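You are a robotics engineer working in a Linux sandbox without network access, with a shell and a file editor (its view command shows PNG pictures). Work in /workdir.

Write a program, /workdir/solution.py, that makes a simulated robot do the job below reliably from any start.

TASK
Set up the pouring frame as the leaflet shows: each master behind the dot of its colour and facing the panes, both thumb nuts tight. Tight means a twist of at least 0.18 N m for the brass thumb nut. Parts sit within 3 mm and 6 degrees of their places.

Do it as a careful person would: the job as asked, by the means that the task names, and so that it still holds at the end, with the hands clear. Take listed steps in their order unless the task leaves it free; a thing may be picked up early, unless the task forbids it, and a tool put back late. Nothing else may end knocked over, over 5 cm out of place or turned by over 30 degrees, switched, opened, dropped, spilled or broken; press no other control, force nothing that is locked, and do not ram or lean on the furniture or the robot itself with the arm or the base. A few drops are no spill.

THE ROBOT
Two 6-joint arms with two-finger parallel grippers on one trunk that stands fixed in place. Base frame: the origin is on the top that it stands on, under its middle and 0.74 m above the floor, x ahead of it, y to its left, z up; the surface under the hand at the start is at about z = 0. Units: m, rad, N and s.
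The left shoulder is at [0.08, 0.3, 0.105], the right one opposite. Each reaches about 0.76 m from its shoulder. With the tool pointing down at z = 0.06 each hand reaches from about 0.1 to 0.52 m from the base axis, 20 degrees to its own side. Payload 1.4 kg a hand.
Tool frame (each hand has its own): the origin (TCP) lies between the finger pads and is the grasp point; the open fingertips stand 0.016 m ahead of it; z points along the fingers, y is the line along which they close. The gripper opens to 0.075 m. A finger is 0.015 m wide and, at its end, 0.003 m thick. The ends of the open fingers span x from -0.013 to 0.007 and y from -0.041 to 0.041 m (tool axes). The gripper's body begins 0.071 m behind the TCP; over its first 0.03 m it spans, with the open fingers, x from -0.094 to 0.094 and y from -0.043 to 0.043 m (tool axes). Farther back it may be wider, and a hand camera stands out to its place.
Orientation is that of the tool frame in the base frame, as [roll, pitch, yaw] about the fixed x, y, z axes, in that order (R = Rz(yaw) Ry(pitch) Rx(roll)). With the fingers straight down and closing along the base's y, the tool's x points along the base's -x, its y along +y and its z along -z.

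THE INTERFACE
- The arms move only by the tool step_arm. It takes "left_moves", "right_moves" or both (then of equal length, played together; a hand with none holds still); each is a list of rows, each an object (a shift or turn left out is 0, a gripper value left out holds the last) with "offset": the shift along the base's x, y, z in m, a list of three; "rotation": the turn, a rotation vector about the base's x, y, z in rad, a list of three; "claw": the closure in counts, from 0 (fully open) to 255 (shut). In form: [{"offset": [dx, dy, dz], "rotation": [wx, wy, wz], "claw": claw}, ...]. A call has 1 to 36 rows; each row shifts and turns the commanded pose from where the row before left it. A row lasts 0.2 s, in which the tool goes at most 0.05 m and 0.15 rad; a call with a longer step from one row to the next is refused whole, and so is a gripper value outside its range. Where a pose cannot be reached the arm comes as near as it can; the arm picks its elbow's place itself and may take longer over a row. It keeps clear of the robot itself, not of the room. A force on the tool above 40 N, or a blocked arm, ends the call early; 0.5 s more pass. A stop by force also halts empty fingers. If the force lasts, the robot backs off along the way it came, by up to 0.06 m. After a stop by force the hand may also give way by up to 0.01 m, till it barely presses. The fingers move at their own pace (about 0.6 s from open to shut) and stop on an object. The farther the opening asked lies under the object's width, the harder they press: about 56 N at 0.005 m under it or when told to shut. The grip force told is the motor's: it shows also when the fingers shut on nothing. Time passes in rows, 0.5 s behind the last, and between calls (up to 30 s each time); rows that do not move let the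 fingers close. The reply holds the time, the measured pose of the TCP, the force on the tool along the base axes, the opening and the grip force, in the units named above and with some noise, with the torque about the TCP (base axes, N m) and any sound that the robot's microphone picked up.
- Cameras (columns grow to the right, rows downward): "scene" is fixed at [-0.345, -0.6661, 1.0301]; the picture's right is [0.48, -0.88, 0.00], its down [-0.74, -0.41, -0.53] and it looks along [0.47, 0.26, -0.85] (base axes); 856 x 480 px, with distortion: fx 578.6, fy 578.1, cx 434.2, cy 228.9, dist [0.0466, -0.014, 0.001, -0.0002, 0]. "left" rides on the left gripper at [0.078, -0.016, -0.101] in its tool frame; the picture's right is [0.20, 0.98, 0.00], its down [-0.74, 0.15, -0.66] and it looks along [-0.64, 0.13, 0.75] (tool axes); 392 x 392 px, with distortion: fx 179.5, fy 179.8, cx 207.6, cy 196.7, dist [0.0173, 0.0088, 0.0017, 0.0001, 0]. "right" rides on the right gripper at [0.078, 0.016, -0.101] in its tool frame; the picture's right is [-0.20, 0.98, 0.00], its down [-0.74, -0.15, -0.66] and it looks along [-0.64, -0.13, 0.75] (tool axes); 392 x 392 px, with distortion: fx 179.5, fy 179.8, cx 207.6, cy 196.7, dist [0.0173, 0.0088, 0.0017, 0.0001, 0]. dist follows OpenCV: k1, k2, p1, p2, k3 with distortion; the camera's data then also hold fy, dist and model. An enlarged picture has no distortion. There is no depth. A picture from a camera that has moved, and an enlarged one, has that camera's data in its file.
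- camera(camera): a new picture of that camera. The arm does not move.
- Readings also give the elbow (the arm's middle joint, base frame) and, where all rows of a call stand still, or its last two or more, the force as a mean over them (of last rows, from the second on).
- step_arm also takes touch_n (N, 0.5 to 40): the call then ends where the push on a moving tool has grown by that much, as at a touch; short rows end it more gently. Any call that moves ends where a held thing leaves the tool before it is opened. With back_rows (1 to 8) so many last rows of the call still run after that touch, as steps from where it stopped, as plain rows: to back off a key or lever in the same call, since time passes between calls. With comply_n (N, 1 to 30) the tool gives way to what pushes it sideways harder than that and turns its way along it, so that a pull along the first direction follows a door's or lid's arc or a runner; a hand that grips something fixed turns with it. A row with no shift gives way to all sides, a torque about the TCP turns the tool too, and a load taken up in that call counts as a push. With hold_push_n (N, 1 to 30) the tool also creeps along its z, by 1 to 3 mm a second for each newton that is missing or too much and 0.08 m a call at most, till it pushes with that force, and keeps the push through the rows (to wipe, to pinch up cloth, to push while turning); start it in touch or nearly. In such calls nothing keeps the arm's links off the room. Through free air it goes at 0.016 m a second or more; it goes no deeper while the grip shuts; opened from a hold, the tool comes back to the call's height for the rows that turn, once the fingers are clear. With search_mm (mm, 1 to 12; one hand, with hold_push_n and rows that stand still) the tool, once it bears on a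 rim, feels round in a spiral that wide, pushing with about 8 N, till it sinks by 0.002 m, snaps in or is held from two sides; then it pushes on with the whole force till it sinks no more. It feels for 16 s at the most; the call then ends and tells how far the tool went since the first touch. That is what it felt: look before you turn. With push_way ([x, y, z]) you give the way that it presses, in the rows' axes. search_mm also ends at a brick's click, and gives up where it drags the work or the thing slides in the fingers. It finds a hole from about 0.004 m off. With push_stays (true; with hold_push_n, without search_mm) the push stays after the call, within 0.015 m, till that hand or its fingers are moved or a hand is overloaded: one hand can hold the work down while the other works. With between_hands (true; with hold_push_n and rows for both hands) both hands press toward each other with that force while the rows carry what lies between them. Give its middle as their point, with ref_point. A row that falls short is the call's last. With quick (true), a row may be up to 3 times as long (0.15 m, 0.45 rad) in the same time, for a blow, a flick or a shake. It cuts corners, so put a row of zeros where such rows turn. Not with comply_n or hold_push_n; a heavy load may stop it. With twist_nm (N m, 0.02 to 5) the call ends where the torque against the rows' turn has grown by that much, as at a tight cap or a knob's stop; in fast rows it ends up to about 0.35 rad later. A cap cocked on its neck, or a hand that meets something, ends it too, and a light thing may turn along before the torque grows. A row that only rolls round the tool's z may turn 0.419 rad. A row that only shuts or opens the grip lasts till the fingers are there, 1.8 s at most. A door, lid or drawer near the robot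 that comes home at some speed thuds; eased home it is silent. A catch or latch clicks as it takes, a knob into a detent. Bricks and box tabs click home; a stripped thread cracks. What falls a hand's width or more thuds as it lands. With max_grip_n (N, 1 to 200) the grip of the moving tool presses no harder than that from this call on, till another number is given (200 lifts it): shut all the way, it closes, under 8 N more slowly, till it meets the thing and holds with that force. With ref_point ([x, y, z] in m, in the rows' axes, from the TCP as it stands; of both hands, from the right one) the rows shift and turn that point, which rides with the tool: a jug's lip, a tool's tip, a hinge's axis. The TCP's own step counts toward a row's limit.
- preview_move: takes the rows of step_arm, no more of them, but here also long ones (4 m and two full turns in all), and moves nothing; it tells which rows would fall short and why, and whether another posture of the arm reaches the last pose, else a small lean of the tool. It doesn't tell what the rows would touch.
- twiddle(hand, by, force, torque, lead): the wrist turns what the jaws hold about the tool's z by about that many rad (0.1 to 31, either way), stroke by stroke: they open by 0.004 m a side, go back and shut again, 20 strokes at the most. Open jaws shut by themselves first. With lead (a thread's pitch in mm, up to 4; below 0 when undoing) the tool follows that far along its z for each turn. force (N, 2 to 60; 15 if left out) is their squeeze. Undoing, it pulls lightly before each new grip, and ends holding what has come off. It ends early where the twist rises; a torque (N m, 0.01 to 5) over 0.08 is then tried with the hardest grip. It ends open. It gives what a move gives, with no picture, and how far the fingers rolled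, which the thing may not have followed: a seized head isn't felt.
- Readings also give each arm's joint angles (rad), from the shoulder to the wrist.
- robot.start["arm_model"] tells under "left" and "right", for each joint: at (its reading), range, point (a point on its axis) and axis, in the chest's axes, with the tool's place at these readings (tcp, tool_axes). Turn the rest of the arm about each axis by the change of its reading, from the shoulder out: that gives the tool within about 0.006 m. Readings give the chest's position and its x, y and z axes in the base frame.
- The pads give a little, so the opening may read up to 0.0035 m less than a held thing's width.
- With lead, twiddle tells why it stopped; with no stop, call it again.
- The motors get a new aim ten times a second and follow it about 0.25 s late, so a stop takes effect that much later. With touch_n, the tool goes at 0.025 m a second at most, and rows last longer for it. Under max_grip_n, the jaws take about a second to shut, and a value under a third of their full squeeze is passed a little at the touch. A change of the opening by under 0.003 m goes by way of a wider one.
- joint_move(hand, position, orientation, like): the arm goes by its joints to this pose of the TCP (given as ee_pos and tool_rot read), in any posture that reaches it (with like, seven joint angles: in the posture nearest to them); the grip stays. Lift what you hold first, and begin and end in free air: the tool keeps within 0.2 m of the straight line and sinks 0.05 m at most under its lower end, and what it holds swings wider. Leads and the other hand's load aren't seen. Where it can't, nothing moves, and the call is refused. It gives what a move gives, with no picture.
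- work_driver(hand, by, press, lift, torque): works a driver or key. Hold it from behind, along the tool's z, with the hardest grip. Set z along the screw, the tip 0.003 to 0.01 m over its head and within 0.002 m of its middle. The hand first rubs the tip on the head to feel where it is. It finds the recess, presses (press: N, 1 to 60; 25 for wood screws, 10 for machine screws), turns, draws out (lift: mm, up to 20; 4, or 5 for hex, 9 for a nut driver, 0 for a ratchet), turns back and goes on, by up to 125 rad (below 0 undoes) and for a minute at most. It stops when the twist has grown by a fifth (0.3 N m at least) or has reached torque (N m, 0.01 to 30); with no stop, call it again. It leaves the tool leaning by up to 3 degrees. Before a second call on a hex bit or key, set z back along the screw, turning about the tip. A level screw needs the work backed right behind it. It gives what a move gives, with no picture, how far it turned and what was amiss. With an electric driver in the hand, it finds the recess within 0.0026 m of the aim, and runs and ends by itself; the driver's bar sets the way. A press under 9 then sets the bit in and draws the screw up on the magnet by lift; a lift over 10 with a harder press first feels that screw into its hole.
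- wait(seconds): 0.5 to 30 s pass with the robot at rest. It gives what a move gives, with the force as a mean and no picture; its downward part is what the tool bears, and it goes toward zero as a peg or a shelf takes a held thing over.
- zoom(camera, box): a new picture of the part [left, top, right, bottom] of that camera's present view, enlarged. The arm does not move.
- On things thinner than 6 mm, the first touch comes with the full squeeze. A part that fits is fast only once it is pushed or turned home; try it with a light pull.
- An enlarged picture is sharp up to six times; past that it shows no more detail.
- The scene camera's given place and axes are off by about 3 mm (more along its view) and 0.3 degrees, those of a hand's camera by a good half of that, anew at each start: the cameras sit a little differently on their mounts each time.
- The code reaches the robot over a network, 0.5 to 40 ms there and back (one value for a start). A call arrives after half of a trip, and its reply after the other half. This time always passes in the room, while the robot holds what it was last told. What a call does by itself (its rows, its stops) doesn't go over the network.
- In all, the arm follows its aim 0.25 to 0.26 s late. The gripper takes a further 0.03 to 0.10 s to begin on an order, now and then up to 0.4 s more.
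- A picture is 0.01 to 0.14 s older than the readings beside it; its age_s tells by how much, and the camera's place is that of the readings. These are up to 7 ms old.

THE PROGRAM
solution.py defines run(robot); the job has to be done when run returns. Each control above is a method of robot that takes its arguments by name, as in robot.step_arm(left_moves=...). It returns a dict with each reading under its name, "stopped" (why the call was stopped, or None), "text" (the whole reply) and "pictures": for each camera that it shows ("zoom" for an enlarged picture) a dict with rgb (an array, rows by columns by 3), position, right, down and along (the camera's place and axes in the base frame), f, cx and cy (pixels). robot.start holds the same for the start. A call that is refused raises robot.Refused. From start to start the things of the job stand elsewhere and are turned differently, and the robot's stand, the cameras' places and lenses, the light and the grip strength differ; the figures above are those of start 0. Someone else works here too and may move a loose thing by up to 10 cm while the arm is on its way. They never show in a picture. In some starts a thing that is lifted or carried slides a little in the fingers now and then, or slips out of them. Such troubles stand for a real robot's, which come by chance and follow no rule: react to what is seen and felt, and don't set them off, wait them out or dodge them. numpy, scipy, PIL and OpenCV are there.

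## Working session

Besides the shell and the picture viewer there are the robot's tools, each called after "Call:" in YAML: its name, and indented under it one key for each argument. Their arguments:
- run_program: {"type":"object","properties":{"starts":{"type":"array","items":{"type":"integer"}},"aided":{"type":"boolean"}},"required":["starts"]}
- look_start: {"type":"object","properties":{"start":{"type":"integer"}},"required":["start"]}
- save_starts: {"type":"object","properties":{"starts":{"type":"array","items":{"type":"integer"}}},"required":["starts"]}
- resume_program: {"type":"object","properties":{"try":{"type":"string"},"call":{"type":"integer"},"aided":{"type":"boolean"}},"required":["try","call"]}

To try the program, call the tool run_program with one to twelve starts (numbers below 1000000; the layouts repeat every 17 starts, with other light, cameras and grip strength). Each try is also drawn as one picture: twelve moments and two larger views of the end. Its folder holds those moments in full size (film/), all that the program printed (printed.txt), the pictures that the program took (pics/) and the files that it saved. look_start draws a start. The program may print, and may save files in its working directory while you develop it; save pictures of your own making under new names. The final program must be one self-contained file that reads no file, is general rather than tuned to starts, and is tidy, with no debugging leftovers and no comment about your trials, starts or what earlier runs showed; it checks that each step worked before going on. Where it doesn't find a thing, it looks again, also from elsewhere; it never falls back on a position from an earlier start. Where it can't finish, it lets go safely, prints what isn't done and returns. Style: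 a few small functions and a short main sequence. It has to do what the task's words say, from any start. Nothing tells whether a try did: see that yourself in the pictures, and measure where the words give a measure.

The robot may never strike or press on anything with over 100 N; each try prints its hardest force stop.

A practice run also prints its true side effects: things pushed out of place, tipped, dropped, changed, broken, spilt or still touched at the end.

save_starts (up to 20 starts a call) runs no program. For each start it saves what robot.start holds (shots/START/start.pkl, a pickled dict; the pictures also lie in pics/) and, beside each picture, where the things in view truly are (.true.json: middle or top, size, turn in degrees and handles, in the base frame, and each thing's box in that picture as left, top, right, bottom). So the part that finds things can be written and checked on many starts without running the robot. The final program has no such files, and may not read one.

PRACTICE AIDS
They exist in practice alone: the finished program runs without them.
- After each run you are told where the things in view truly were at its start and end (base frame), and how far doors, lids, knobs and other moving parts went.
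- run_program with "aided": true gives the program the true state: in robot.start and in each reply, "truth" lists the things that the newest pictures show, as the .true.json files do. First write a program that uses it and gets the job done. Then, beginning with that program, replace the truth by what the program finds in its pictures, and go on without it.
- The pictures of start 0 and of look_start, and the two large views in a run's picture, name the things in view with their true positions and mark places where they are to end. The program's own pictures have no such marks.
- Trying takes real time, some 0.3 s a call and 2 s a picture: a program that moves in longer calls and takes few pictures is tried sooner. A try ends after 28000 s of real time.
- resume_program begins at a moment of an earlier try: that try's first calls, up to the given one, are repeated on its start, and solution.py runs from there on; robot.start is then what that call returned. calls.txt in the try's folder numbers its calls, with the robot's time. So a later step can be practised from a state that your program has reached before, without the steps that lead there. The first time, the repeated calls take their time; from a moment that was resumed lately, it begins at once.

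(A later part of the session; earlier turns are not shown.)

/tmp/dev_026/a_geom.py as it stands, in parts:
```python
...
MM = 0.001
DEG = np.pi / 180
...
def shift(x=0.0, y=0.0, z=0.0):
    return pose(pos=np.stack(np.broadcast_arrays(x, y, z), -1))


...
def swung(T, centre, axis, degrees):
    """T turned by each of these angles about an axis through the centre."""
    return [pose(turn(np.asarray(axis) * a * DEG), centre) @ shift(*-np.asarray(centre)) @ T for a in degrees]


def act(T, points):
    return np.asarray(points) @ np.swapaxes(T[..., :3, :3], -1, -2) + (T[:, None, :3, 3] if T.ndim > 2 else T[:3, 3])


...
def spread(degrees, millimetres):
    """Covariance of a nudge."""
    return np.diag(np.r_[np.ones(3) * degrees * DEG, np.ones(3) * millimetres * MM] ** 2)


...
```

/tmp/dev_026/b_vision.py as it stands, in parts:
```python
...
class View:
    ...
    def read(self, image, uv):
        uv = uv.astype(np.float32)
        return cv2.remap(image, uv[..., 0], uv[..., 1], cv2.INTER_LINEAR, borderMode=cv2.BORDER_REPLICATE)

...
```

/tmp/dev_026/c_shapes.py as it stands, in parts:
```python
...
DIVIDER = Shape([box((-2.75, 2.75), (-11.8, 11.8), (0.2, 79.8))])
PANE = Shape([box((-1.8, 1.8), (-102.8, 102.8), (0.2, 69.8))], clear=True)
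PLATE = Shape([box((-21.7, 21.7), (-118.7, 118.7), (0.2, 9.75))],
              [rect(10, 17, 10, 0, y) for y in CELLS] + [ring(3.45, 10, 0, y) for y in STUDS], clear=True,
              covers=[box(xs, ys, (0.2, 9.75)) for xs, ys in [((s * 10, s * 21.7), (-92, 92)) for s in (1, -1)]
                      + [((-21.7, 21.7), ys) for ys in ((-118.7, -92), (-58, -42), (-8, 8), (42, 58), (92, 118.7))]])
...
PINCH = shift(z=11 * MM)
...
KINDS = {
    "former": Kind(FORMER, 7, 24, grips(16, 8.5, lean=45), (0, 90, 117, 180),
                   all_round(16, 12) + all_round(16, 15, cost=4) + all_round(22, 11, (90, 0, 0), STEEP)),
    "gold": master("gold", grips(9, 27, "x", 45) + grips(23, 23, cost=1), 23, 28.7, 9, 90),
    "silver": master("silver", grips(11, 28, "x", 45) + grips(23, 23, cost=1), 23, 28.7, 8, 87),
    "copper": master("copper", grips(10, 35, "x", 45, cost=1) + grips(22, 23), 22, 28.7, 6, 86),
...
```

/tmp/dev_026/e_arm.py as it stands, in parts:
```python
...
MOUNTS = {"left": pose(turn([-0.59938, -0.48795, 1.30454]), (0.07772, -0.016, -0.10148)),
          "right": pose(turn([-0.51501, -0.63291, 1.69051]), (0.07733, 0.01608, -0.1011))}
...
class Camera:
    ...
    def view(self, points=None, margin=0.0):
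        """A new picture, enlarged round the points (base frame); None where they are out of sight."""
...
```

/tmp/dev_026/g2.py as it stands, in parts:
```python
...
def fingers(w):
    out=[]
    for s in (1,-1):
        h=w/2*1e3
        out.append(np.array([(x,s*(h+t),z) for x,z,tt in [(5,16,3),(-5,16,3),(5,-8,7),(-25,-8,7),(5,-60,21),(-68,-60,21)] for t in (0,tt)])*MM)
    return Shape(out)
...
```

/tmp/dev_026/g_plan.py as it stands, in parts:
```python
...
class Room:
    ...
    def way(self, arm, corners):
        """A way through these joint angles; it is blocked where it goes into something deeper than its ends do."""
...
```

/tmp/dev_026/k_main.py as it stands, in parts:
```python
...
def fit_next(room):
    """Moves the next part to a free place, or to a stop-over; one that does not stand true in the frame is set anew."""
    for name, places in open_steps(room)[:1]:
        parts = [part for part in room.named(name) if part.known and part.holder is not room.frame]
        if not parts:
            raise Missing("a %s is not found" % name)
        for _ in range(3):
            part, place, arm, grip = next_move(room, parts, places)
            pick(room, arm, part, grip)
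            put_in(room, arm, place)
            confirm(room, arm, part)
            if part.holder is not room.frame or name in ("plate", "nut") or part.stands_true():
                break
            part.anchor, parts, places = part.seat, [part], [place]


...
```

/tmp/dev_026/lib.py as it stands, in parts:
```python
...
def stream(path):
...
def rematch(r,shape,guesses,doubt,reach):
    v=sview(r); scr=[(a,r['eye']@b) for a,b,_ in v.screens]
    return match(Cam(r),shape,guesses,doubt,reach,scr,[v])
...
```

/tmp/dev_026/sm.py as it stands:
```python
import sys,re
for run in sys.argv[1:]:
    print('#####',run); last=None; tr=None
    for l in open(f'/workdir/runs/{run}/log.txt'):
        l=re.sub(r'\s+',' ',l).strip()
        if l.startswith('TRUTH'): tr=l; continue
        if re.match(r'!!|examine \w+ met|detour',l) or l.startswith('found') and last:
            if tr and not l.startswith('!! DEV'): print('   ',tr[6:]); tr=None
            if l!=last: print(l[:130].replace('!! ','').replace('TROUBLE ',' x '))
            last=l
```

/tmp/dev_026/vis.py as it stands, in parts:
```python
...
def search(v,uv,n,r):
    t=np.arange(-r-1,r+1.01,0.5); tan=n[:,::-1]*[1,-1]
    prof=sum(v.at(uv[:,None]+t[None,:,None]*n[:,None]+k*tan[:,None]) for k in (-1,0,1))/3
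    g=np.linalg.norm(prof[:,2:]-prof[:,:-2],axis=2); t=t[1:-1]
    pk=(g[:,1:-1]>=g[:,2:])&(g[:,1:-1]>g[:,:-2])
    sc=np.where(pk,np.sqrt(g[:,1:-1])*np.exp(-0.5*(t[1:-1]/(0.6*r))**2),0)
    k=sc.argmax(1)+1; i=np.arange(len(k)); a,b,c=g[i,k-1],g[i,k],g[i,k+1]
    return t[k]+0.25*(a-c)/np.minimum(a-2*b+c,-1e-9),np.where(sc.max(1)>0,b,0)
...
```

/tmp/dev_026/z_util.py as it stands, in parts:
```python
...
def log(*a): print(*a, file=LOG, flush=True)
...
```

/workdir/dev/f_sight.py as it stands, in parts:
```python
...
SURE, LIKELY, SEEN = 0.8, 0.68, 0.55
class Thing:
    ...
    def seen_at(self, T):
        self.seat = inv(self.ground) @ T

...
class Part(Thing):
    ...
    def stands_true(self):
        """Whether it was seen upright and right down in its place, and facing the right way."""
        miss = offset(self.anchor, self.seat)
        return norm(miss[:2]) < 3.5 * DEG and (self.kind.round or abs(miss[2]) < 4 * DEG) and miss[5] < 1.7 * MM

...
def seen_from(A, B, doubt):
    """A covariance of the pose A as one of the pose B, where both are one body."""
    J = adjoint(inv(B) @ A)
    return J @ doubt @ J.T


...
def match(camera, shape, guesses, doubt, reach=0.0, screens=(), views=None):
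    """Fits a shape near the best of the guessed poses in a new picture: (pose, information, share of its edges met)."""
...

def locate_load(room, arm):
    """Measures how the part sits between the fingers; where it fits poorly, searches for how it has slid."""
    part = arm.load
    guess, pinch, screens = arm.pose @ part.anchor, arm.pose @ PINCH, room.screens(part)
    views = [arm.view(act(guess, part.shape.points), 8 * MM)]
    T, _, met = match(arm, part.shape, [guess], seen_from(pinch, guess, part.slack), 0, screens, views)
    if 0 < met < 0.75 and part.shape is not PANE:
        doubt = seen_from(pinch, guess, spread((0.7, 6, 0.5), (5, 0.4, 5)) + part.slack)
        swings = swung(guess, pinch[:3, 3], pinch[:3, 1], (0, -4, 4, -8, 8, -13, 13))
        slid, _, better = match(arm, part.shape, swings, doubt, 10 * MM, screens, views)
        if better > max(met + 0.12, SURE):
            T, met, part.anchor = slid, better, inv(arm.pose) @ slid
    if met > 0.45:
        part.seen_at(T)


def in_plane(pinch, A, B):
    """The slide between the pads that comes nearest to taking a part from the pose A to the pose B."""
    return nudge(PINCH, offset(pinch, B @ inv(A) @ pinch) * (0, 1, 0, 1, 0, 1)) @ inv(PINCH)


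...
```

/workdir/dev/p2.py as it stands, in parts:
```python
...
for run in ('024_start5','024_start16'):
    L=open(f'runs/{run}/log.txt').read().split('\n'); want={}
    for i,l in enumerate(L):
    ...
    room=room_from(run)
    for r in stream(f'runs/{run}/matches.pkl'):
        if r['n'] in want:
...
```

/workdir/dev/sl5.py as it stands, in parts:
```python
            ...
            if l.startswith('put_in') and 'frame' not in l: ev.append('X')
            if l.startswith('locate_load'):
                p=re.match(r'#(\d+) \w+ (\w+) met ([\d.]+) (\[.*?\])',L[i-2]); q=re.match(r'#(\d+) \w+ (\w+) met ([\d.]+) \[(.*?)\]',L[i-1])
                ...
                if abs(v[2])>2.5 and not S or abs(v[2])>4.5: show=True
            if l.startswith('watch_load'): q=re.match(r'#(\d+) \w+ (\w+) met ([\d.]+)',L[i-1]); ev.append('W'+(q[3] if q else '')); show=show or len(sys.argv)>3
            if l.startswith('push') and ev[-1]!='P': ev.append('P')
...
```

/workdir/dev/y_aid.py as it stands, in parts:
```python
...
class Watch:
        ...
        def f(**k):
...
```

```bash
cd /workdir; cat > dev/sl6.py <<'E'
from lib import *
import re
for run in sys.argv[2:]:
    L=[re.sub(r'\[ ','[',re.sub(r'\s+',' ',l)).replace(' ]',']').strip() for l in open(f'runs/{run}/log.txt')]
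    want={}; head=''
    for i,l in enumerate(L):
        if l.startswith('== '): head=l
        if l.startswith('locate_load '+sys.argv[1]):
            p=re.match(r'#(\d+) (\w+) (\w+) met',L[i-2]); q=re.match(r'#(\d+) (\w+) (\w+) met',L[i-1])
            m=p if p and q and p[3]==q[3] else q
            if m: want[int(m[1])]=(m[2],re.search(r'\[.*?\]',l)[0],re.search(r'lean \d+',head)[0])
    for r in stream(f'runs/{run}/matches.pkl'):
        if r['n'] not in want: continue
        side,err,lean=want[r['n']]; sh=KINDS[sys.argv[1]].shape
        tool=r['eye']@inv(MOUNTS[side]); g=r['guess'][0]; out=[]
        for d in (0,3,6,9,12):
            T,_,met=rematch(r,sh,[shift(*tool[:3,2]*d*MM)@g],r['doubt'],0)
            e=tool[:3,:3].T@(act(T,sh.middle)-act(g,sh.middle))*1e3
            out.append('%.2f(%4.1f %4.1f)'%(met,e[0],e[2]))
        print(run[1:].replace('_start',':'),r['n'],lean[5:],' '.join(out).replace('0.','.'),err)
E
cd dev; python3 sl6.py divider 026_start79 026_start82 026_start72 026_start73 026_start80 2>&1 | cut -c1-150
```

```text
26:79 184 15 .91( 1.3 -1.2) .84( .7  1.0) .57( .4  4.9) .53(-.4  8.1) .47(-.1 11.4) [-1.06 2.08 -6.53]
26:79 186 15 .75( 2.2 -.2) .80( 1.9  2.7) .85( 1.3  4.3) .71( 1.4  7.3) .70( .9  9.3) [2.83 0.59 -6.14]
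26:79 189 15 .79( 2.1  .0) .83( 1.8  3.0) .84( 1.3  4.4) .80( 1.5  7.3) .85( 1.8  9.3) [3. 0.38 -5.69]
26:79 194 15 .74( 2.3 -.2) .80( 2.0  2.4) .91( 1.7  5.2) .90( 1.0  6.8) .80( .4  8.9) [2.96 -0.2 -6.02]
26:79 197 15 .83( 2.4  .5) .83( 1.8  1.9) .89( 1.6  5.3) .83( 3.2  7.0) .85( 2.2  8.8) [2.11 0.03 -5.22]
26:79 202 15 .72( 2.7 -.4) .79( 2.5  2.4) .86( 2.1  4.4) .90( 1.9  7.8) .89( 1.2  9.5) [3.45 0.66 -5.18]
26:79 205 15 .88( .0  .5) .92(-.2  3.3) .75(-.1  4.7) .62( .9  8.4) .55( 1.4 11.2) [2.83 0.65 -4.83]
26:79 210 8 .85( .9 -1.4) .79(-.1  1.4) .51(-.1  5.1) .54(-.9  8.3) .49( .2 11.3) [-1.93 -0.83 0.15]
26:79 212 8 .92( 1.2 -1.4) .74( .3  1.0) .50( .4  4.9) .49( .8  7.9) .41( .7 11.1) [0.37 -0.08 -0.68]
26:79 214 8 .88( 1.2 -1.2) .86( .4  .3) .67( .0  4.4) .50( 2.7  8.1) .49( 3.2 11.3) [-0.11 -0.66 -0.53]
26:79 219 0 .85( 1.9  .4) .87( 1.4  2.8) .92( .8  5.5) .98( .4  7.6) .67(-.1 11.5) [-1.09 -3.89 -7.27]
26:79 221 0 .83( 1.6 -.0) .82( 1.1  2.9) .93( .7  6.7) .94( .0  8.3) .72(-.4 11.5) [1.6 -0.6 -8.32]
26:79 223 0 .80( 1.8  .5) .88( 1.3  2.5) .93( 1.0  6.2) .91( 1.1  8.1) .58( 1.2 1.9) [1.67 0.53 -7.11]
26:79 228 0 .87( 2.0 -.1) .80( 1.6  2.5) .94( 1.4  6.3) .92( 1.4  8.2) .92( 1.0 1.0) [1.67 0.43 -7.59]
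26:79 230 0 .82( 1.7 -.1) .90( 1.3  2.6) .90( .9  6.5) .96( .7  8.0) .85( 1.0 1.0) [1.17 -0.27 -7.75]
26:79 241 0 .66( 2.4 -.4) .80( 2.0  2.1) .60( 2.0  4.9) .94( 2.3  8.5) .83( 1.8 1.4) [1.22 0.34 -10.31]
26:79 244 0 .78( .1  .0) .89( .5  3.5) .71( .0  5.6) .90(-.3  9.1) .94(-.1 11.1) [1.48 0.1 -10.05]
26:79 255 0 .77( 2.0 -.1) .86( 1.6  2.8) .94( 1.3  6.2) .91( .5  7.9) .70(-.1 1.9) [0.58 0.41 -6.35]
26:79 257 0 .77( 2.2 -.4) .83( 1.6  2.4) .91( 1.3  6.1) .96( 1.6  8.0) .58( 1.6 11.1) [0.89 0.43 -7.21]
26:79 262 0 .82( 1.1 -.7) .75( .6  2.0) .89( 1.6  6.0) .96( 1.2  7.8) .65( 1.1 1.9) [0.75 0.22 -6.49]
26:79 264 0 .90( 1.2 -.5) .89( .5  1.8) .86( .2  5.8) .82( 1.6  7.9) .59( 1.3 1.9) [0.37 0.13 -6.]
26:79 269 0 .78( 1.7 -.6) .96( 1.3  3.2) .96( 1.7  5.1) .92( 1.3  6.8) .58( 1.6 11.3) [0.49 0.36 -5.27]
26:79 271 0 .85( 1.3 -.4) .93( 1.0  3.2) .92( .3  4.9) .89( 1.5  7.1) .51( 1.7 11.6) [0.46 0.38 -4.99]
26:82 188 8 .83( .6 -.7) .55( .1  2.2) .51(-.4  5.3) .42( .7  8.3) .40( .6 11.6) [-0.36 1.79 -1.78]
26:82 190 8 .93( .4 -.9) .86(-.2  1.1) .55(-.1  5.2) .53( .3  8.3) .54( .4 11.3) [-0.45 0.33 -2.35]
26:82 192 8 .81( .6 -1.3) .71(-.1  .8) .56(-.3  5.3) .49( 2.2  8.4) .49( 2.3 11.4) [0.8 0.11 -1.5]
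26:82 199 8 .90( 1.4 -.5) .78( .8  1.7) .63( .2  4.4) .60(-.1  8.2) .44( 1.5 11.1) [1. -0.27 -1.64]
26:82 201 8 .84( 1.4 -.7) .80( .8  1.4) .64( .4  5.2) .58( 3.1  8.3) .52( 3.0 11.4) [0.13 0.31 -1.05]
26:82 206 0 .78( .3 -.9) .55(-.3  2.3) .54(-.9  5.4) .41( .1  8.5) .56( 2.3 12.2) [0.93 0.57 -0.5]
26:82 208 0 .85( .2 -.9) .65(-.4  2.3) .64(-1.0  5.0) .54(-.4  8.1) .48(-.6 11.1) [-0.46 0.45 -0.24]
26:82 210 0 .85( .5 -1.3) .65(-.4  1.6) .64( .9  5.7) .46( 1.4  8.7) .48( 1.3 11.8) [-0.52 -0.02 -0.6]
26:82 215 23 .70( .3 -1.5) .54( .1  2.0) .54(-.3  4.9) .51(-.5  7.7) .42( 1.9 11.0) [0.77 3.3 -1.83]
26:82 218 23 .85( .3  .1) .85(-.5  1.8) .66(-.8  5.0) .62( 1.7  8.5) .61( 1.2 11.1) [3.05 0.15 -2.66]
26:82 220 23 .85( .1  .6) .84(-.5  2.0) .68(-.8  5.0) .53( 1.9  8.2) .63( 2.1 11.0) [2.46 0.86 -3.01]
26:82 225 23 .79( 2.1 -1.1) .91( 1.9  2.0) .91( 1.3  4.1) .90( .7  5.5) .70( .8 1.3) [0.76 0.68 -3.51]
26:82 227 23 .62( 2.9 -.5) .91( 1.9  2.0) .90( 1.4  4.0) .63( 2.7  7.4) .63( 3.7 1.4) [2.68 0.08 -3.35]
26:82 233 23 .85( .0 -.8) .73(-.4  1.9) .60( 1.2  5.0) .51( 1.3  7.8) .51( 1.0 1.4) [0.28 -0.04 -0.47]
26:82 235 23 .89( .0 -.8) .71(-.4  1.9) .65( .8  4.4) .52( 3.5  7.8) .56( 3.2 1.3) [0.27 -0.06 -1.09]
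26:72 140 15 .61(-.7 -.8) .46( .0  2.6) .42(-.6  5.7) .53(-.7  8.9) .55(-.8 11.7) [0.07 3.74 -3.26]
26:72 143 15 .82( .4 -.7) .77(-.4  1.1) .62(-.6  4.6) .38( 1.0  7.8) .35( 2.2 11.1) [3.28 0.42 -4.43]
26:72 145 15 .83(-.1 -.4) .83(-.6  1.7) .65(-.8  5.0) .57( 1.3  8.1) .59( 1.4 1.9) [2.99 1.07 -4.46]
26:72 152 15 .74( 2.6 -.7) .86( 2.1  1.4) .92( 1.7  3.8) .85( 1.2  5.8) .57( 3.9 1.8) [0.76 0.89 -4.07]
26:72 155 15 .68( 2.7 -.7) .86( 2.2  1.4) .93( 1.8  4.1) .79( 2.3  5.9) .62( 4.0 11.0) [3.79 1.06 -4.2]
26:72 161 23 .83( 1.2 -1.7) .76( .2  1.4) .57(-.1  5.3) .62(-.6  8.6) .56(-1.0 11.6) [1.36 -0.5 -1.71]
26:72 163 23 .88( 1.1 -.6) .89( .5  1.0) .53( .8  4.4) .64( 1.5  7.5) .63( 1.1  9.9) [0.51 -0.06 -0.01]
26:72 165 23 .89( 1.1 -.5) .90( .5  .9) .64( .3  4.3) .64( .1  7.4) .60( 4.4 11.1) [0.57 0.23 -0.28]
26:72 170 8 .82( .7 -.6) .75(-.2  1.9) .59(-.7  5.0) .53(-1.1  8.1) .37( .2 11.1) [0.57 1.31 -1.09]
26:72 172 8 .81( 1.1 -1.3) .64( .5  .7) .48( .8  4.7) .42( .9  8.2) .34( .8 11.2) [0.72 0.22 -1.33]
26:72 174 8 .91( 1.0 -1.2) .83( .4  .7) .63( .1  4.7) .53( 2.5  8.2) .52( 2.8 11.4) [0.99 0.2 -0.88]
26:73 163 15 .85( 1.3 -.8) .80( .1  1.7) .63(-.2  5.3) .63(-.6  8.5) .52( .7 11.2) [-2.76 -0.52 -1.38]
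26:73 165 15 .92( 1.4 -1.3) .82( .7  .8) .58( .4  4.8) .58(-.4  8.2) .30( 1.8 11.3) [0.88 0.94 -2.94]
26:73 167 15 .92( 1.0 -.4) .91( .4  1.5) .68( .2  4.6) .68(-.2  7.7) .55( 3.1 11.0) [0.6 0.37 -0.4]
26:73 172 15 .91( 1.1 -1.8) .74( .3  .4) .56(-.0  4.6) .46( .2  7.8) .44( .1 11.0) [-2.29 -1.73 -2.61]
26:73 174 15 .85( .9 -1.7) .77( .2  .4) .56(-.1  5.0) .58(-.9  8.4) .33( 3.6 1.9) [1.49 0.03 -1.63]
26:73 176 15 .91( .6 -.8) .89( .0  1.1) .65(-.2  4.6) .59( 2.8  8.2) .62( 3.0 11.1) [0.56 -0.15 -0.63]
26:73 181 8 .94( .6 -1.5) .72( .2  1.6) .59(-.5  4.7) .52(-.1  8.1) .44(-.3 11.0) [-1.49 -1.3 -1.4]
26:73 183 8 .91( .2 -.7) .69(-.3  2.2) .53( .5  5.4) .42( 1.1  8.5) .46( 1.8 11.7) [0.59 0.14 -0.2]
26:73 185 8 .95( .3 -.9) .71(-.2  2.0) .55( .4  4.9) .55( 1.7  8.0) .52( 2.2 11.5) [0.15 0.31 -0.85]
26:80 184 8 .87( .5 -1.0) .56(-.2  1.7) .56(-.9  5.4) .54( .4  8.2) .51( .4 11.4) [0.2 2.24 -1.43]
26:80 186 8 .83( .4 -.9) .65( .1  2.3) .70(-.4  5.5) .45( 1.0  8.6) .41( 1.7 11.7) [-0.45 0.12 -1.11]
26:80 188 8 .86( .5 -.9) .64(-.0  2.1) .61(-.5  5.1) .59( 1.6  8.3) .48( 2.2 11.4) [0.3 -0.54 -1.56]
26:80 193 8 .84( .2 -.8) .58(-.2  2.3) .57(-.9  5.4) .48( .5  8.3) .38( .5 11.2) [0.49 0.52 -1.46]
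26:80 195 8 .89( .4 -1.3) .69( .1  2.1) .67(-.5  5.1) .48( 1.5  8.5) .42( 1.9 11.5) [-0.09 -0.6 -1.04]
26:80 197 8 .86( .4 -1.1) .63(-.1  1.9) .59(-.6  5.3) .50( 2.3  8.4) .45( 2.4 11.3) [-0.12 -0.6 -1.47]
26:80 202 8 .89( .6 -1.3) .84(-.0  .7) .63(-.3  5.1) .51( 1.1  8.2) .48( .7 1.9) [0.07 -0.59 -2.25]
26:80 204 8 .86( .6 -1.3) .84(-.0  .8) .60(-.3  5.2) .50( 2.6  8.4) .54( 2.7 11.4) [0.71 -0.26 -1.47]
26:80 209 7 .89( .3 -1.1) .83(-.7  1.4) .62(-1.2  5.1) .57( .4  9.0) .53(-.2 11.7) [1.22 2.71 -2.21]
26:80 211 7 .91( 1.1  .3) .91( .2  2.1) .75(-.7  3.9) .58(-.3  7.6) .53(-.7 11.2) [0.94 -0.63 -3.21]
26:80 213 7 .87( 1.1  .2) .85( .2  2.0) .56(-.5  5.0) .46( .5  8.8) .48( .1 11.9) [1.05 -0.5 -2.92]
```

```bash
cd /workdir/dev; python3 - <<'E'
s=open('sl6.py').read()
s=s.replace("            out.append(","            M.append(met); out.append(").replace("out=[]","out=[]; M=[]; N+=1").replace("        print(run","        if max(M[1:])>M[0]+.03 and max(M)>.6: print(sys.argv[1],run").replace("import re\n","import re\nN=0\n")+"print('of',N)\n"
open('sl7.py','w').write(s)
E
R="$(cd ../runs; ls -d 026_*)"; (for k in gold silver plate; do python3 sl7.py $k $R; done > /tmp/a.txt 2>&1 &  for k in copper teal former nut; do python3 sl7.py $k $R; done > /tmp/b.txt 2>&1; wait); cat /tmp/a.txt /tmp/b.txt | cut -c1-150
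```

```text
gold 26:76 128 8 .75( .8 -1.0) .78(-.9  2.5) .44(-.1  5.3) .42( 1.6  9.0) .31( .5 11.4) [0.39 -2.09 -1.01]
gold 26:77 120 15 .73( .9  .9) .80( .2  2.1) .61(-.5  5.0) .39( .7  9.0) .44( 1.3 11.8) [-0.1 1.41 -0.06]
gold 26:81 149 8 .75( .2 -.7) .83(-.9  1.4) .38( .9  5.5) .33( 1.2  8.3) .42( .2 11.3) [0.74 0.83 0.14]
gold 26:84 138 15 .75( .9 -.3) .82( .2  .8) .43( .5  4.6) .35( .9  8.9) .43( .4 11.6) [0.15 -0.73 -0.69]
of 36
silver 26:76 99 30 .77( .3  .2) .83(-.2  1.0) .61( .3  6.5) .49(-.3  9.3) .55(-.3 11.4) [4.15 -0.12 0.19]
silver 26:82 143 0 .59( .3 -.4) .67(-.2  2.1) .00( .0  6.0) .00(-.0  9.0) .00(-.0 12.0) [-0.25 -0.39 0.5]
of 49
of 37
of 48
teal 26:78 167 30 .73( .3 -.1) .86(-.7  2.2) .47(-.7  5.0) .48( .3  8.4) .42( .2 11.4) [0.23 -1.08 -0.31]
teal 26:78 170 30 .72( .2  .1) .84(-.9  2.3) .52( .1  5.7) .66(-.4  8.3) .29(-.1 11.2) [0.04 -1.58 -1.18]
teal 26:79 175 15 .96( .2 -.0) 1.00(-.8  2.0) .57( .1  5.5) .28( .2  9.0) .60(-.0 12.0) [-0.01 -0.78 1.48]
teal 26:84 159 30 .78(-.0 -.6) .82(-.9  1.5) .51(-.8  4.7) .38(-.8  7.9) .40( .7 11.9) [-0.26 0.72 1.4]
of 36
former 26:80 118 0 .72( .2  .5) .76(-.7  2.1) .18(-.4  5.7) .23( .8  8.6) .22(-.7 11.9) [-1.2 -0.36 1.24]
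former 26:82 110 38 .82( 1.7  .5) .86( 1.1  1.6) .80( .3  3.3) .23(-.2  8.2) .23( .4 11.4) [-0.57 2.09 1.]
former 26:82 112 38 .60( 2.1 -.1) .72( 1.6  .9) .59(-.2  4.3) .28(-.9  8.0) .16( .0 11.9) [-0.17 0.89 0.01]
of 160
nut 26:82 294 30 .86(-.1  1.0) .92(-.4  1.4) .31( .1  6.2) .18( .4  9.6) .24(-.6 12.2) [-1.32 -0.59 0.59]
of 81
```

```bash
cd /workdir/dev; sed 's/for d in (0,3,6,9,12)/for d in (0,-3,-6)/' sl7.py > sl8.py; R="$(cd ../runs; ls -d 026_*)"; python3 sl8.py divider $R | cut -c1-120; cat > sl9.py <<'E'
from lib import *
import re
for run in sys.argv[1:]:
    L=[re.sub(r'\[ ','[',re.sub(r'\s+',' ',l)).replace(' ]',']').strip() for l in open(f'runs/{run}/log.txt')]
    want={}; w=False
    for i,l in enumerate(L):
        if l.startswith('watch t'): w=True
        if l.startswith('watch_load'): w=False
        m=re.match(r'#(\d+) (\w+) DIVIDER met',l)
        if w and m: want[int(m[1])]=[re.search(r'\[.*?\]',x)[0] for x in L[i:] if x.startswith('locate_load')][0]
    for r in stream(f'runs/{run}/matches.pkl'):
        if r['n'] not in want: continue
        out=[]
        for d in (0,3,6,9,-3):
            T,_,met=rematch(r,DIVIDER,list(shift(z=-d*MM)@r['guess']),r['doubt'],0)
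            out.append('%.2f(%4.1f)'%(met,(T-r['guess'][6])[2,3]*1e3))
        print(run,r['n'],*out,want[r['n']])
E
python3 sl9.py 026_start79 026_start82 026_start72
```

```text
divider 26:72 140 15 .61(-.7 -.8) .86(-.3 -3.6) .88( .4 -5.6) [0.07 3.74 -3.26]
divider 26:72 152 15 .74( 2.6 -.7) .79( 3.0 -3.1) .71( 3.4 -5.5) [0.76 0.89 -4.07]
divider 26:72 155 15 .68( 2.7 -.7) .78( 3.0 -3.8) .73( 3.4 -6.2) [3.79 1.06 -4.2]
divider 26:73 165 15 .92( 1.4 -1.3) .95( 2.0 -3.9) .73( 2.3 -7.1) [0.88 0.94 -2.94]
divider 26:73 174 15 .85( .9 -1.7) .93( 1.7 -3.4) .82( 1.9 -7.0) [1.49 0.03 -1.63]
divider 26:74 146 8 .86( 1.0 -1.6) .90( 1.5 -3.5) .84( 1.8 -7.0) [-2.22 -0.22 -1.78]
divider 26:74 155 8 .91( .8 -1.1) .96( 1.5 -3.2) .95( 1.6 -6.8) [-1.18 -1.35 -1.85]
divider 26:74 164 8 .78( .2 -.6) .87( 1.0 -2.9) .82( 1.3 -6.0) [-1.52 -0.93 -0.27]
divider 26:74 166 8 .88( .5 -1.4) .94( 1.0 -2.9) .83( 1.5 -5.7) [0.01 -0.8 -1.83]
divider 26:74 168 8 .94( .4 -1.5) .97( 1.2 -3.1) .87( 1.3 -6.6) [0.64 -0.61 -1.6]
divider 26:75 141 15 .75( .4 -1.0) .78( 1.0 -3.3) .69( 1.5 -6.4) [0.3 0.22 -0.63]
divider 26:75 157 8 .86( .4 -1.2) .92( 1.1 -3.2) .81( 1.6 -5.8) [1.05 0.84 -0.83]
divider 26:75 159 8 .80( .3 -1.1) .89( 1.0 -3.1) .82( 1.3 -6.2) [0.8 0.17 -1.24]
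divider 26:75 161 8 .84( .3 -.9) .89( .9 -2.9) .78( 1.3 -5.9) [0.83 0.38 -0.75]
divider 26:76 161 8 .75(-.1 -1.1) .81( .6 -3.4) .81( 1.2 -6.5) [0.99 -0.33 -1.38]
divider 26:76 163 8 .84(-.2 -.9) .91( .4 -2.7) .82( .7 -5.4) [0.57 -0.21 -1.23]
divider 26:76 168 8 .75( .5 -1.0) .89( 1.3 -3.0) .69( 1.6 -6.3) [-2.36 -0.56 0.02]
divider 26:76 172 8 .88( .5 -.9) .93( 1.1 -2.8) .77( 1.4 -6.2) [0.57 -0.61 -0.39]
divider 26:76 177 8 .89( .4 -1.2) .94( 1.1 -3.2) .80( 1.6 -5.8) [-1.54 2.16 -1.46]
divider 26:76 179 8 .77( .5 -1.0) .88( 1.1 -3.1) .67( 1.4 -6.5) [0.6 -0.15 -1.18]
divider 26:76 181 8 .85( .3 -.9) .92( .9 -2.8) .88( 1.2 -6.3) [0.29 -0.43 -0.39]
divider 26:77 156 15 .89(-.1 -.8) .94( .5 -2.7) .79( .8 -5.8) [1.19 -0.23 -0.31]
divider 26:78 187 8 .78( 1.0 -1.1) .69( 1.4 -3.3) .86( 1.8 -5.4) [1.09 -0.21 -1.04]
divider 26:79 194 15 .74( 2.3 -.2) .71( 2.6 -2.6) .79( 2.7 -5.4) [2.96 -0.2 -6.02]
divider 26:79 202 15 .72( 2.7 -.4) .78( 3.0 -2.7) .79( 3.4 -4.5) [3.45 0.66 -5.18]
divider 26:79 210 8 .85( .9 -1.4) .94( 1.7 -3.1) .71( 1.9 -6.6) [-1.93 -0.83 0.15]
divider 26:79 241 0 .66( 2.4 -.4) .78( 3.0 -3.0) .70( 3.6 -4.9) [1.22 0.34 -10.31]
divider 26:79 257 0 .77( 2.2 -.4) .87( 2.7 -2.7) .70( 3.1 -4.9) [0.89 0.43 -7.21]
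divider 26:80 186 8 .83( .4 -.9) .90( 1.1 -3.1) .78( 1.4 -6.4) [-0.45 0.12 -1.11]
divider 26:80 193 8 .84( .2 -.8) .88( 1.2 -3.4) .74( 1.4 -7.0) [0.49 0.52 -1.46]
divider 26:80 195 8 .89( .4 -1.3) .92( 1.1 -3.4) .87( 1.6 -5.8) [-0.09 -0.6 -1.04]
divider 26:81 195 8 .87( .7 -.9) .91( 1.4 -2.9) .89( 1.6 -6.4) [0.62 -1.06 -0.88]
divider 26:82 192 8 .81( .6 -1.3) .85( 1.4 -2.9) .79( 1.6 -6.2) [0.8 0.11 -1.5]
divider 26:82 206 0 .78( .3 -.9) .83( 1.1 -3.3) .79( 1.7 -6.2) [0.93 0.57 -0.5]
divider 26:82 208 0 .85( .2 -.9) .93( 1.0 -2.5) .75( 1.4 -5.7) [-0.46 0.45 -0.24]
divider 26:82 210 0 .85( .5 -1.3) .96( 1.2 -3.0) .78( 1.6 -6.1) [-0.52 -0.02 -0.6]
divider 26:82 215 23 .70( .3 -1.5) .86( .3 -2.9) .85( .4 -6.4) [0.77 3.3 -1.83]
divider 26:82 225 23 .79( 2.1 -1.1) .82( 2.4 -3.9) .54( 1.5 -6.3) [0.76 0.68 -3.51]
divider 26:82 227 23 .62( 2.9 -.5) .82( 2.4 -3.9) .74( 2.8 -6.0) [2.68 0.08 -3.35]
divider 26:84 166 8 .75(-.5 -1.4) .84( .2 -3.5) .71( .7 -6.4) [1.27 0.13 -1.35]
divider 26:84 168 8 .81(-.5 -1.5) .91( .2 -3.6) .85( .7 -6.6) [0.73 0.13 -2.06]
divider 26:84 170 8 .91(-.7 -1.1) .95(-.1 -2.9) .82( .3 -6.0) [0.87 0.34 -0.7]
divider 26:84 175 8 .87( .1 -1.2) .91( .7 -3.1) .80( 1.2 -6.1) [-1.06 -0.26 -0.87]
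divider 26:84 179 8 .86( .1 -1.1) .90( .6 -3.0) .78( 1.1 -5.7) [1.22 0.29 -1.26]
divider 26:84 184 7 .86(-1.0 -1.1) .90(-.2 -2.7) .91( .6 -4.9) [0.82 -0.1 -1.16]
divider 26:84 188 7 .77( .1 -.9) .87( .1 -3.1) .86( .8 -4.5) [1.98 -0.31 -0.49]
of 134
026_start79 192 0.91(-0.4) 0.94(-4.4) 0.94(-4.5) 0.89(-10.3) 0.92( 2.1) [2.96 -0.2 -6.02]
026_start79 200 0.92( 1.8) 0.83(-1.6) 0.89(-6.8) 0.98(-7.6) 0.89( 2.4) [3.45 0.66 -5.18]
026_start79 226 0.89(-0.0) 0.82(-3.8) 0.91(-6.8) 0.89(-8.7) 0.89( 1.3) [1.67 0.43 -7.59]
026_start79 233 0.84( 0.1) 0.87(-1.5) 0.96(-3.1) 0.94(-9.5) 0.83( 5.0) [1.22 0.34 -10.31]
026_start79 235 0.63(-0.3) 0.67(-1.7) 0.68(-7.2) 0.96(-8.9) 0.70( 3.6) [1.22 0.34 -10.31]
026_start79 237 0.83( 0.9) 0.78(-1.6) 0.79(-6.3) 0.98(-9.5) 0.74( 6.1) [1.22 0.34 -10.31]
026_start79 239 0.71(-1.0) 0.72(-4.4) 0.79(-6.2) 0.74(-8.9) 0.63( 4.0) [1.22 0.34 -10.31]
026_start79 247 0.50( 0.5) 0.60(-3.0) 0.74(-9.3) 0.82(-10.0) 0.48( 2.1) [0.58 0.41 -6.35]
026_start79 249 0.76(-0.7) 0.79(-2.2) 0.87(-6.0) 0.93(-9.9) 0.71( 2.9) [0.58 0.41 -6.35]
026_start79 251 0.85(-3.0) 0.85(-3.1) 0.87(-3.6) 0.93(-9.2) 0.78( 2.5) [0.58 0.41 -6.35]
026_start79 253 0.79(-0.8) 0.79(-0.8) 0.74(-6.3) 0.88(-11.3) 0.83( 2.6) [0.58 0.41 -6.35]
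026_start79 260 0.87(-0.8) 0.91(-2.0) 0.84(-7.3) 0.79(-9.1) 0.79( 2.6) [0.75 0.22 -6.49]
026_start79 267 0.89(-1.6) 0.91(-2.4) 0.98(-5.9) 0.83(-8.5) 0.88( 3.0) [0.49 0.36 -5.27]
026_start82 195 0.79( 0.5) 0.59(-1.8) 0.49(-5.5) 0.53(-9.6) 0.75( 0.7) [1. -0.27 -1.64]
026_start82 197 0.90( 0.8) 0.65(-4.9) 0.73(-5.2) 0.61(-9.0) 0.77( 0.5) [1. -0.27 -1.64]
026_start82 223 0.89(-0.0) 0.88(-2.9) 0.90(-6.2) 0.88(-9.1) 0.89( 2.1) [0.76 0.68 -3.51]
026_start82 231 0.99(-3.2) 1.00(-3.3) 1.00(-3.5) 0.83(-11.1) 0.80( 1.7) [0.28 -0.04 -0.47]
026_start72 148 0.58(-2.1) 0.69(-4.2) 0.66(-4.2) 0.57(-7.7) 0.60( 2.6) [0.76 0.89 -4.07]
026_start72 150 0.87(-0.3) 0.87(-2.8) 0.87(-6.5) 0.88(-9.3) 0.87( 3.0) [0.76 0.89 -4.07]
```

```bash
cd /workdir; cp -r dev /tmp/dev_027; python3 - <<'E'
import sys; sys.path.insert(0,'/workdir/dev')
from ed import *
print(open('/workdir/dev/ed.py').read())
s=open('dev/f_sight.py').read()
a=s.index('def locate_load'); b=s.index('def in_plane')
s=s[:a]+'''def locate_load(room, arm):
    """Measures how the part sits between the fingers. A heavy one may have crept toward the fingertips, and one that
    fits poorly may have slid in any way."""
    part = arm.load
    guess, pinch, screens = arm.pose @ part.anchor, arm.pose @ PINCH, room.screens(part)
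    views = [arm.view(act(guess, part.shape.points), 8 * MM)]
    T, _, met = match(arm, part.shape, [guess], seen_from(pinch, guess, part.slack), 0, screens, views)
    creeps = [shift(*d * MM * pinch[:3, 2]) @ guess for d in (3, 6, 9, 12)], 0, 0
    slides = swung(guess, pinch[:3, 3], pinch[:3, 1], (0, -4, 4, -8, 8, -13, 13)), spread((0.7, 6, 0.5), (5, 0.4, 5)), 10 * MM
    for guesses, doubt, reach in [creeps] * (part.shape in (DIVIDER, PLATE)) + [slides] * (0 < met < 0.5 and part.shape is not PANE):
        slid, _, better = match(arm, part.shape, guesses, seen_from(pinch, guess, part.slack + doubt), reach, screens, views)
        if better > max(met + 0.05, SURE):
            T, met, part.anchor = slid, better, inv(arm.pose) @ slid
    if met > 0.45:
        part.seen_at(T)


'''+s[b:]
s=s.replace("norm(miss[:2]) < 3.5 * DEG","norm(miss[:2]) < 3 * DEG")
open('dev/f_sight.py','w').write(s)
s=open('dev/k_main.py').read()
s=s.replace("        for _ in range(3):\n            part, place, arm, grip = next_move","        for _ in range(4):\n            part, place, arm, grip = next_move")
open('dev/k_main.py','w').write(s)
E
python3 dev/sm.py 027_start8 027_start9 | sed -n '28,200p' | cut -c1-150
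```

```text
def sub(f,a,b):
    f='/workdir/dev/'+f+'.py'; s=open(f).read(); assert s.count(a)==1,(f,s.count(a),a); open(f,'w').write(s.replace(a,b))
def between(f,a,b,new):
    p='/workdir/dev/'+f+'.py'; s=open(p).read(); i=s.index(a); j=s.index(b,i) if b else len(s); open(p,'w').write(s[:i]+new+s[j:])

 x the former is not where it was seen in pick t 1017.3
examine former met 1 former true-believed [ 1.69 -0.34 -0.43] tilt 102 span 25/17.0 at [ 97. -90. 8.] mytilt 98
found former 1.00 (array([403., 83., 9.]), 98)
detour cost 49 tilt 90 at [221. 34. 8.]
 x the former is not where it was seen in pick t 1096.9
GAVE UP former the former is not where it was seen
DEV DROP nut [ 329. -303. 92.] t 1173.4
    brass sprue former [0.41, 0.081, 0.008] 90 -176.0
 x the nut slipped out of the fingers in set_jaws t 1175.5
    brass thumb nut [0.445, -0.388, 0.008] 180 -150.0
found junk 0.90 None
found nut 0.00 None
 x the right arm cannot take the posture in settle t 1318.5
found junk 0.90 None
found nut 0.00 None
DEV DROP nut [ 220. -177. 29.] t 1466.0
 x the nut slipped out of the fingers in set_jaws t 1467.9
examine nut met 1 nut true-believed [ 215.3 -192.68 -4.99] tilt 180 span 16/25.8 at [ -73. -368. 13.] mytilt 90
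found junk 0.90 None
found nut 1.00 (array([ 225., -189., 13.]), 90)
found nut 0.00 None
 x the nut is not where it was seen in pick t 1641.3
examine nut met 1 nut true-believed [ 214.49 -192.18 -4.99] tilt 180 span 16/25.8 at [ -72. -368. 13.] mytilt 90
found junk 0.90 None
found nut 1.00 (array([ 225., -189., 13.]), 90)
found nut 0.00 None
 x the fingers missed the nut in pick t 1798.5
GAVE UP nut the fingers missed the nut
##### 027_start9
DEV DROP silver [367. -99. 159.] t 418.2
 x the silver slipped out of the fingers in set_jaws t 420.1
    silver signet master [0.436, -0.071, 0.012] 109 65.0
examine silver met 1 silver true-believed [-1.48 1.02 0.52] tilt 109 span 27/20.4 at [ 81. -59. 11.] mytilt 110
found silver 1.00 (array([438., -68., 9.]), 110)
detour cost 169 tilt 87 at [186. -26. 3.]
    silver signet master [0.195, -0.038, 0.004] 85 -121.0
detour cost 164 tilt 87 at [186. -26. 3.]
    silver signet master [0.196, -0.037, 0.004] 85 -119.0
    silver signet master [0.195, -0.036, 0.004] 85 -119.0
    silver signet master [0.195, -0.037, 0.004] 85 -119.0
    silver signet master [0.194, -0.037, 0.004] 85 -120.0
GAVE UP silver too many moves
DEV DROP copper [345. -57. 176.] t 989.0
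 x the copper slipped out of the fingers in set_jaws t 990.8
    copper stone master [0.269, -0.115, 0.004] 86 142.0
examine copper met 1 copper true-believed [ 1.65 -0.2 1.49] tilt 86 span 17/10.3 at [-92. -93. 3.] mytilt 86
found junk 0.90 (array([209., -40., 4.]), 87)
found copper 1.00 (array([ 281., -108., 3.]), 86)
detour cost 37 tilt 86 at [ 206. -114. 2.]
    copper stone master [0.297, -0.104, 0.004] 86 -133.0
 x the fingers missed the copper in pick t 1149.4
examine copper met 1 copper true-believed [-1.66 1.23 0.67] tilt 86 span 17/10.6 at [-60. -85. 3.] mytilt 85
found junk 0.90 (array([209., -40., 4.]), 87)
found copper 1.00 (array([299., -98., 3.]), 85)
detour cost 46 tilt 86 at [ 242. -192. 2.]
DEV DROP teal [ 382. -105. 152.] t 1477.9
    copper stone master [0.226, -0.17, 0.004] 86 -167.0
 x the teal slipped out of the fingers in set_jaws t 1479.7
    teal heart master [0.419, -0.05, 0.003] 90 108.0
examine teal met 1 teal true-believed [-0.16 0.11 0.3 ] tilt 90 span 6/5.9 at [ 63. -36. 3.] mytilt 90
found junk 0.90 (array([209., -40., 4.]), 87)
found teal 1.00 (array([418., -51., 3.]), 90)
detour cost 60 tilt 90 at [130. -12. 3.]
    teal heart master [0.128, -0.029, 0.003] 90 -165.0
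detour cost 24 tilt 0 at [ 246. -296. 5.]
```

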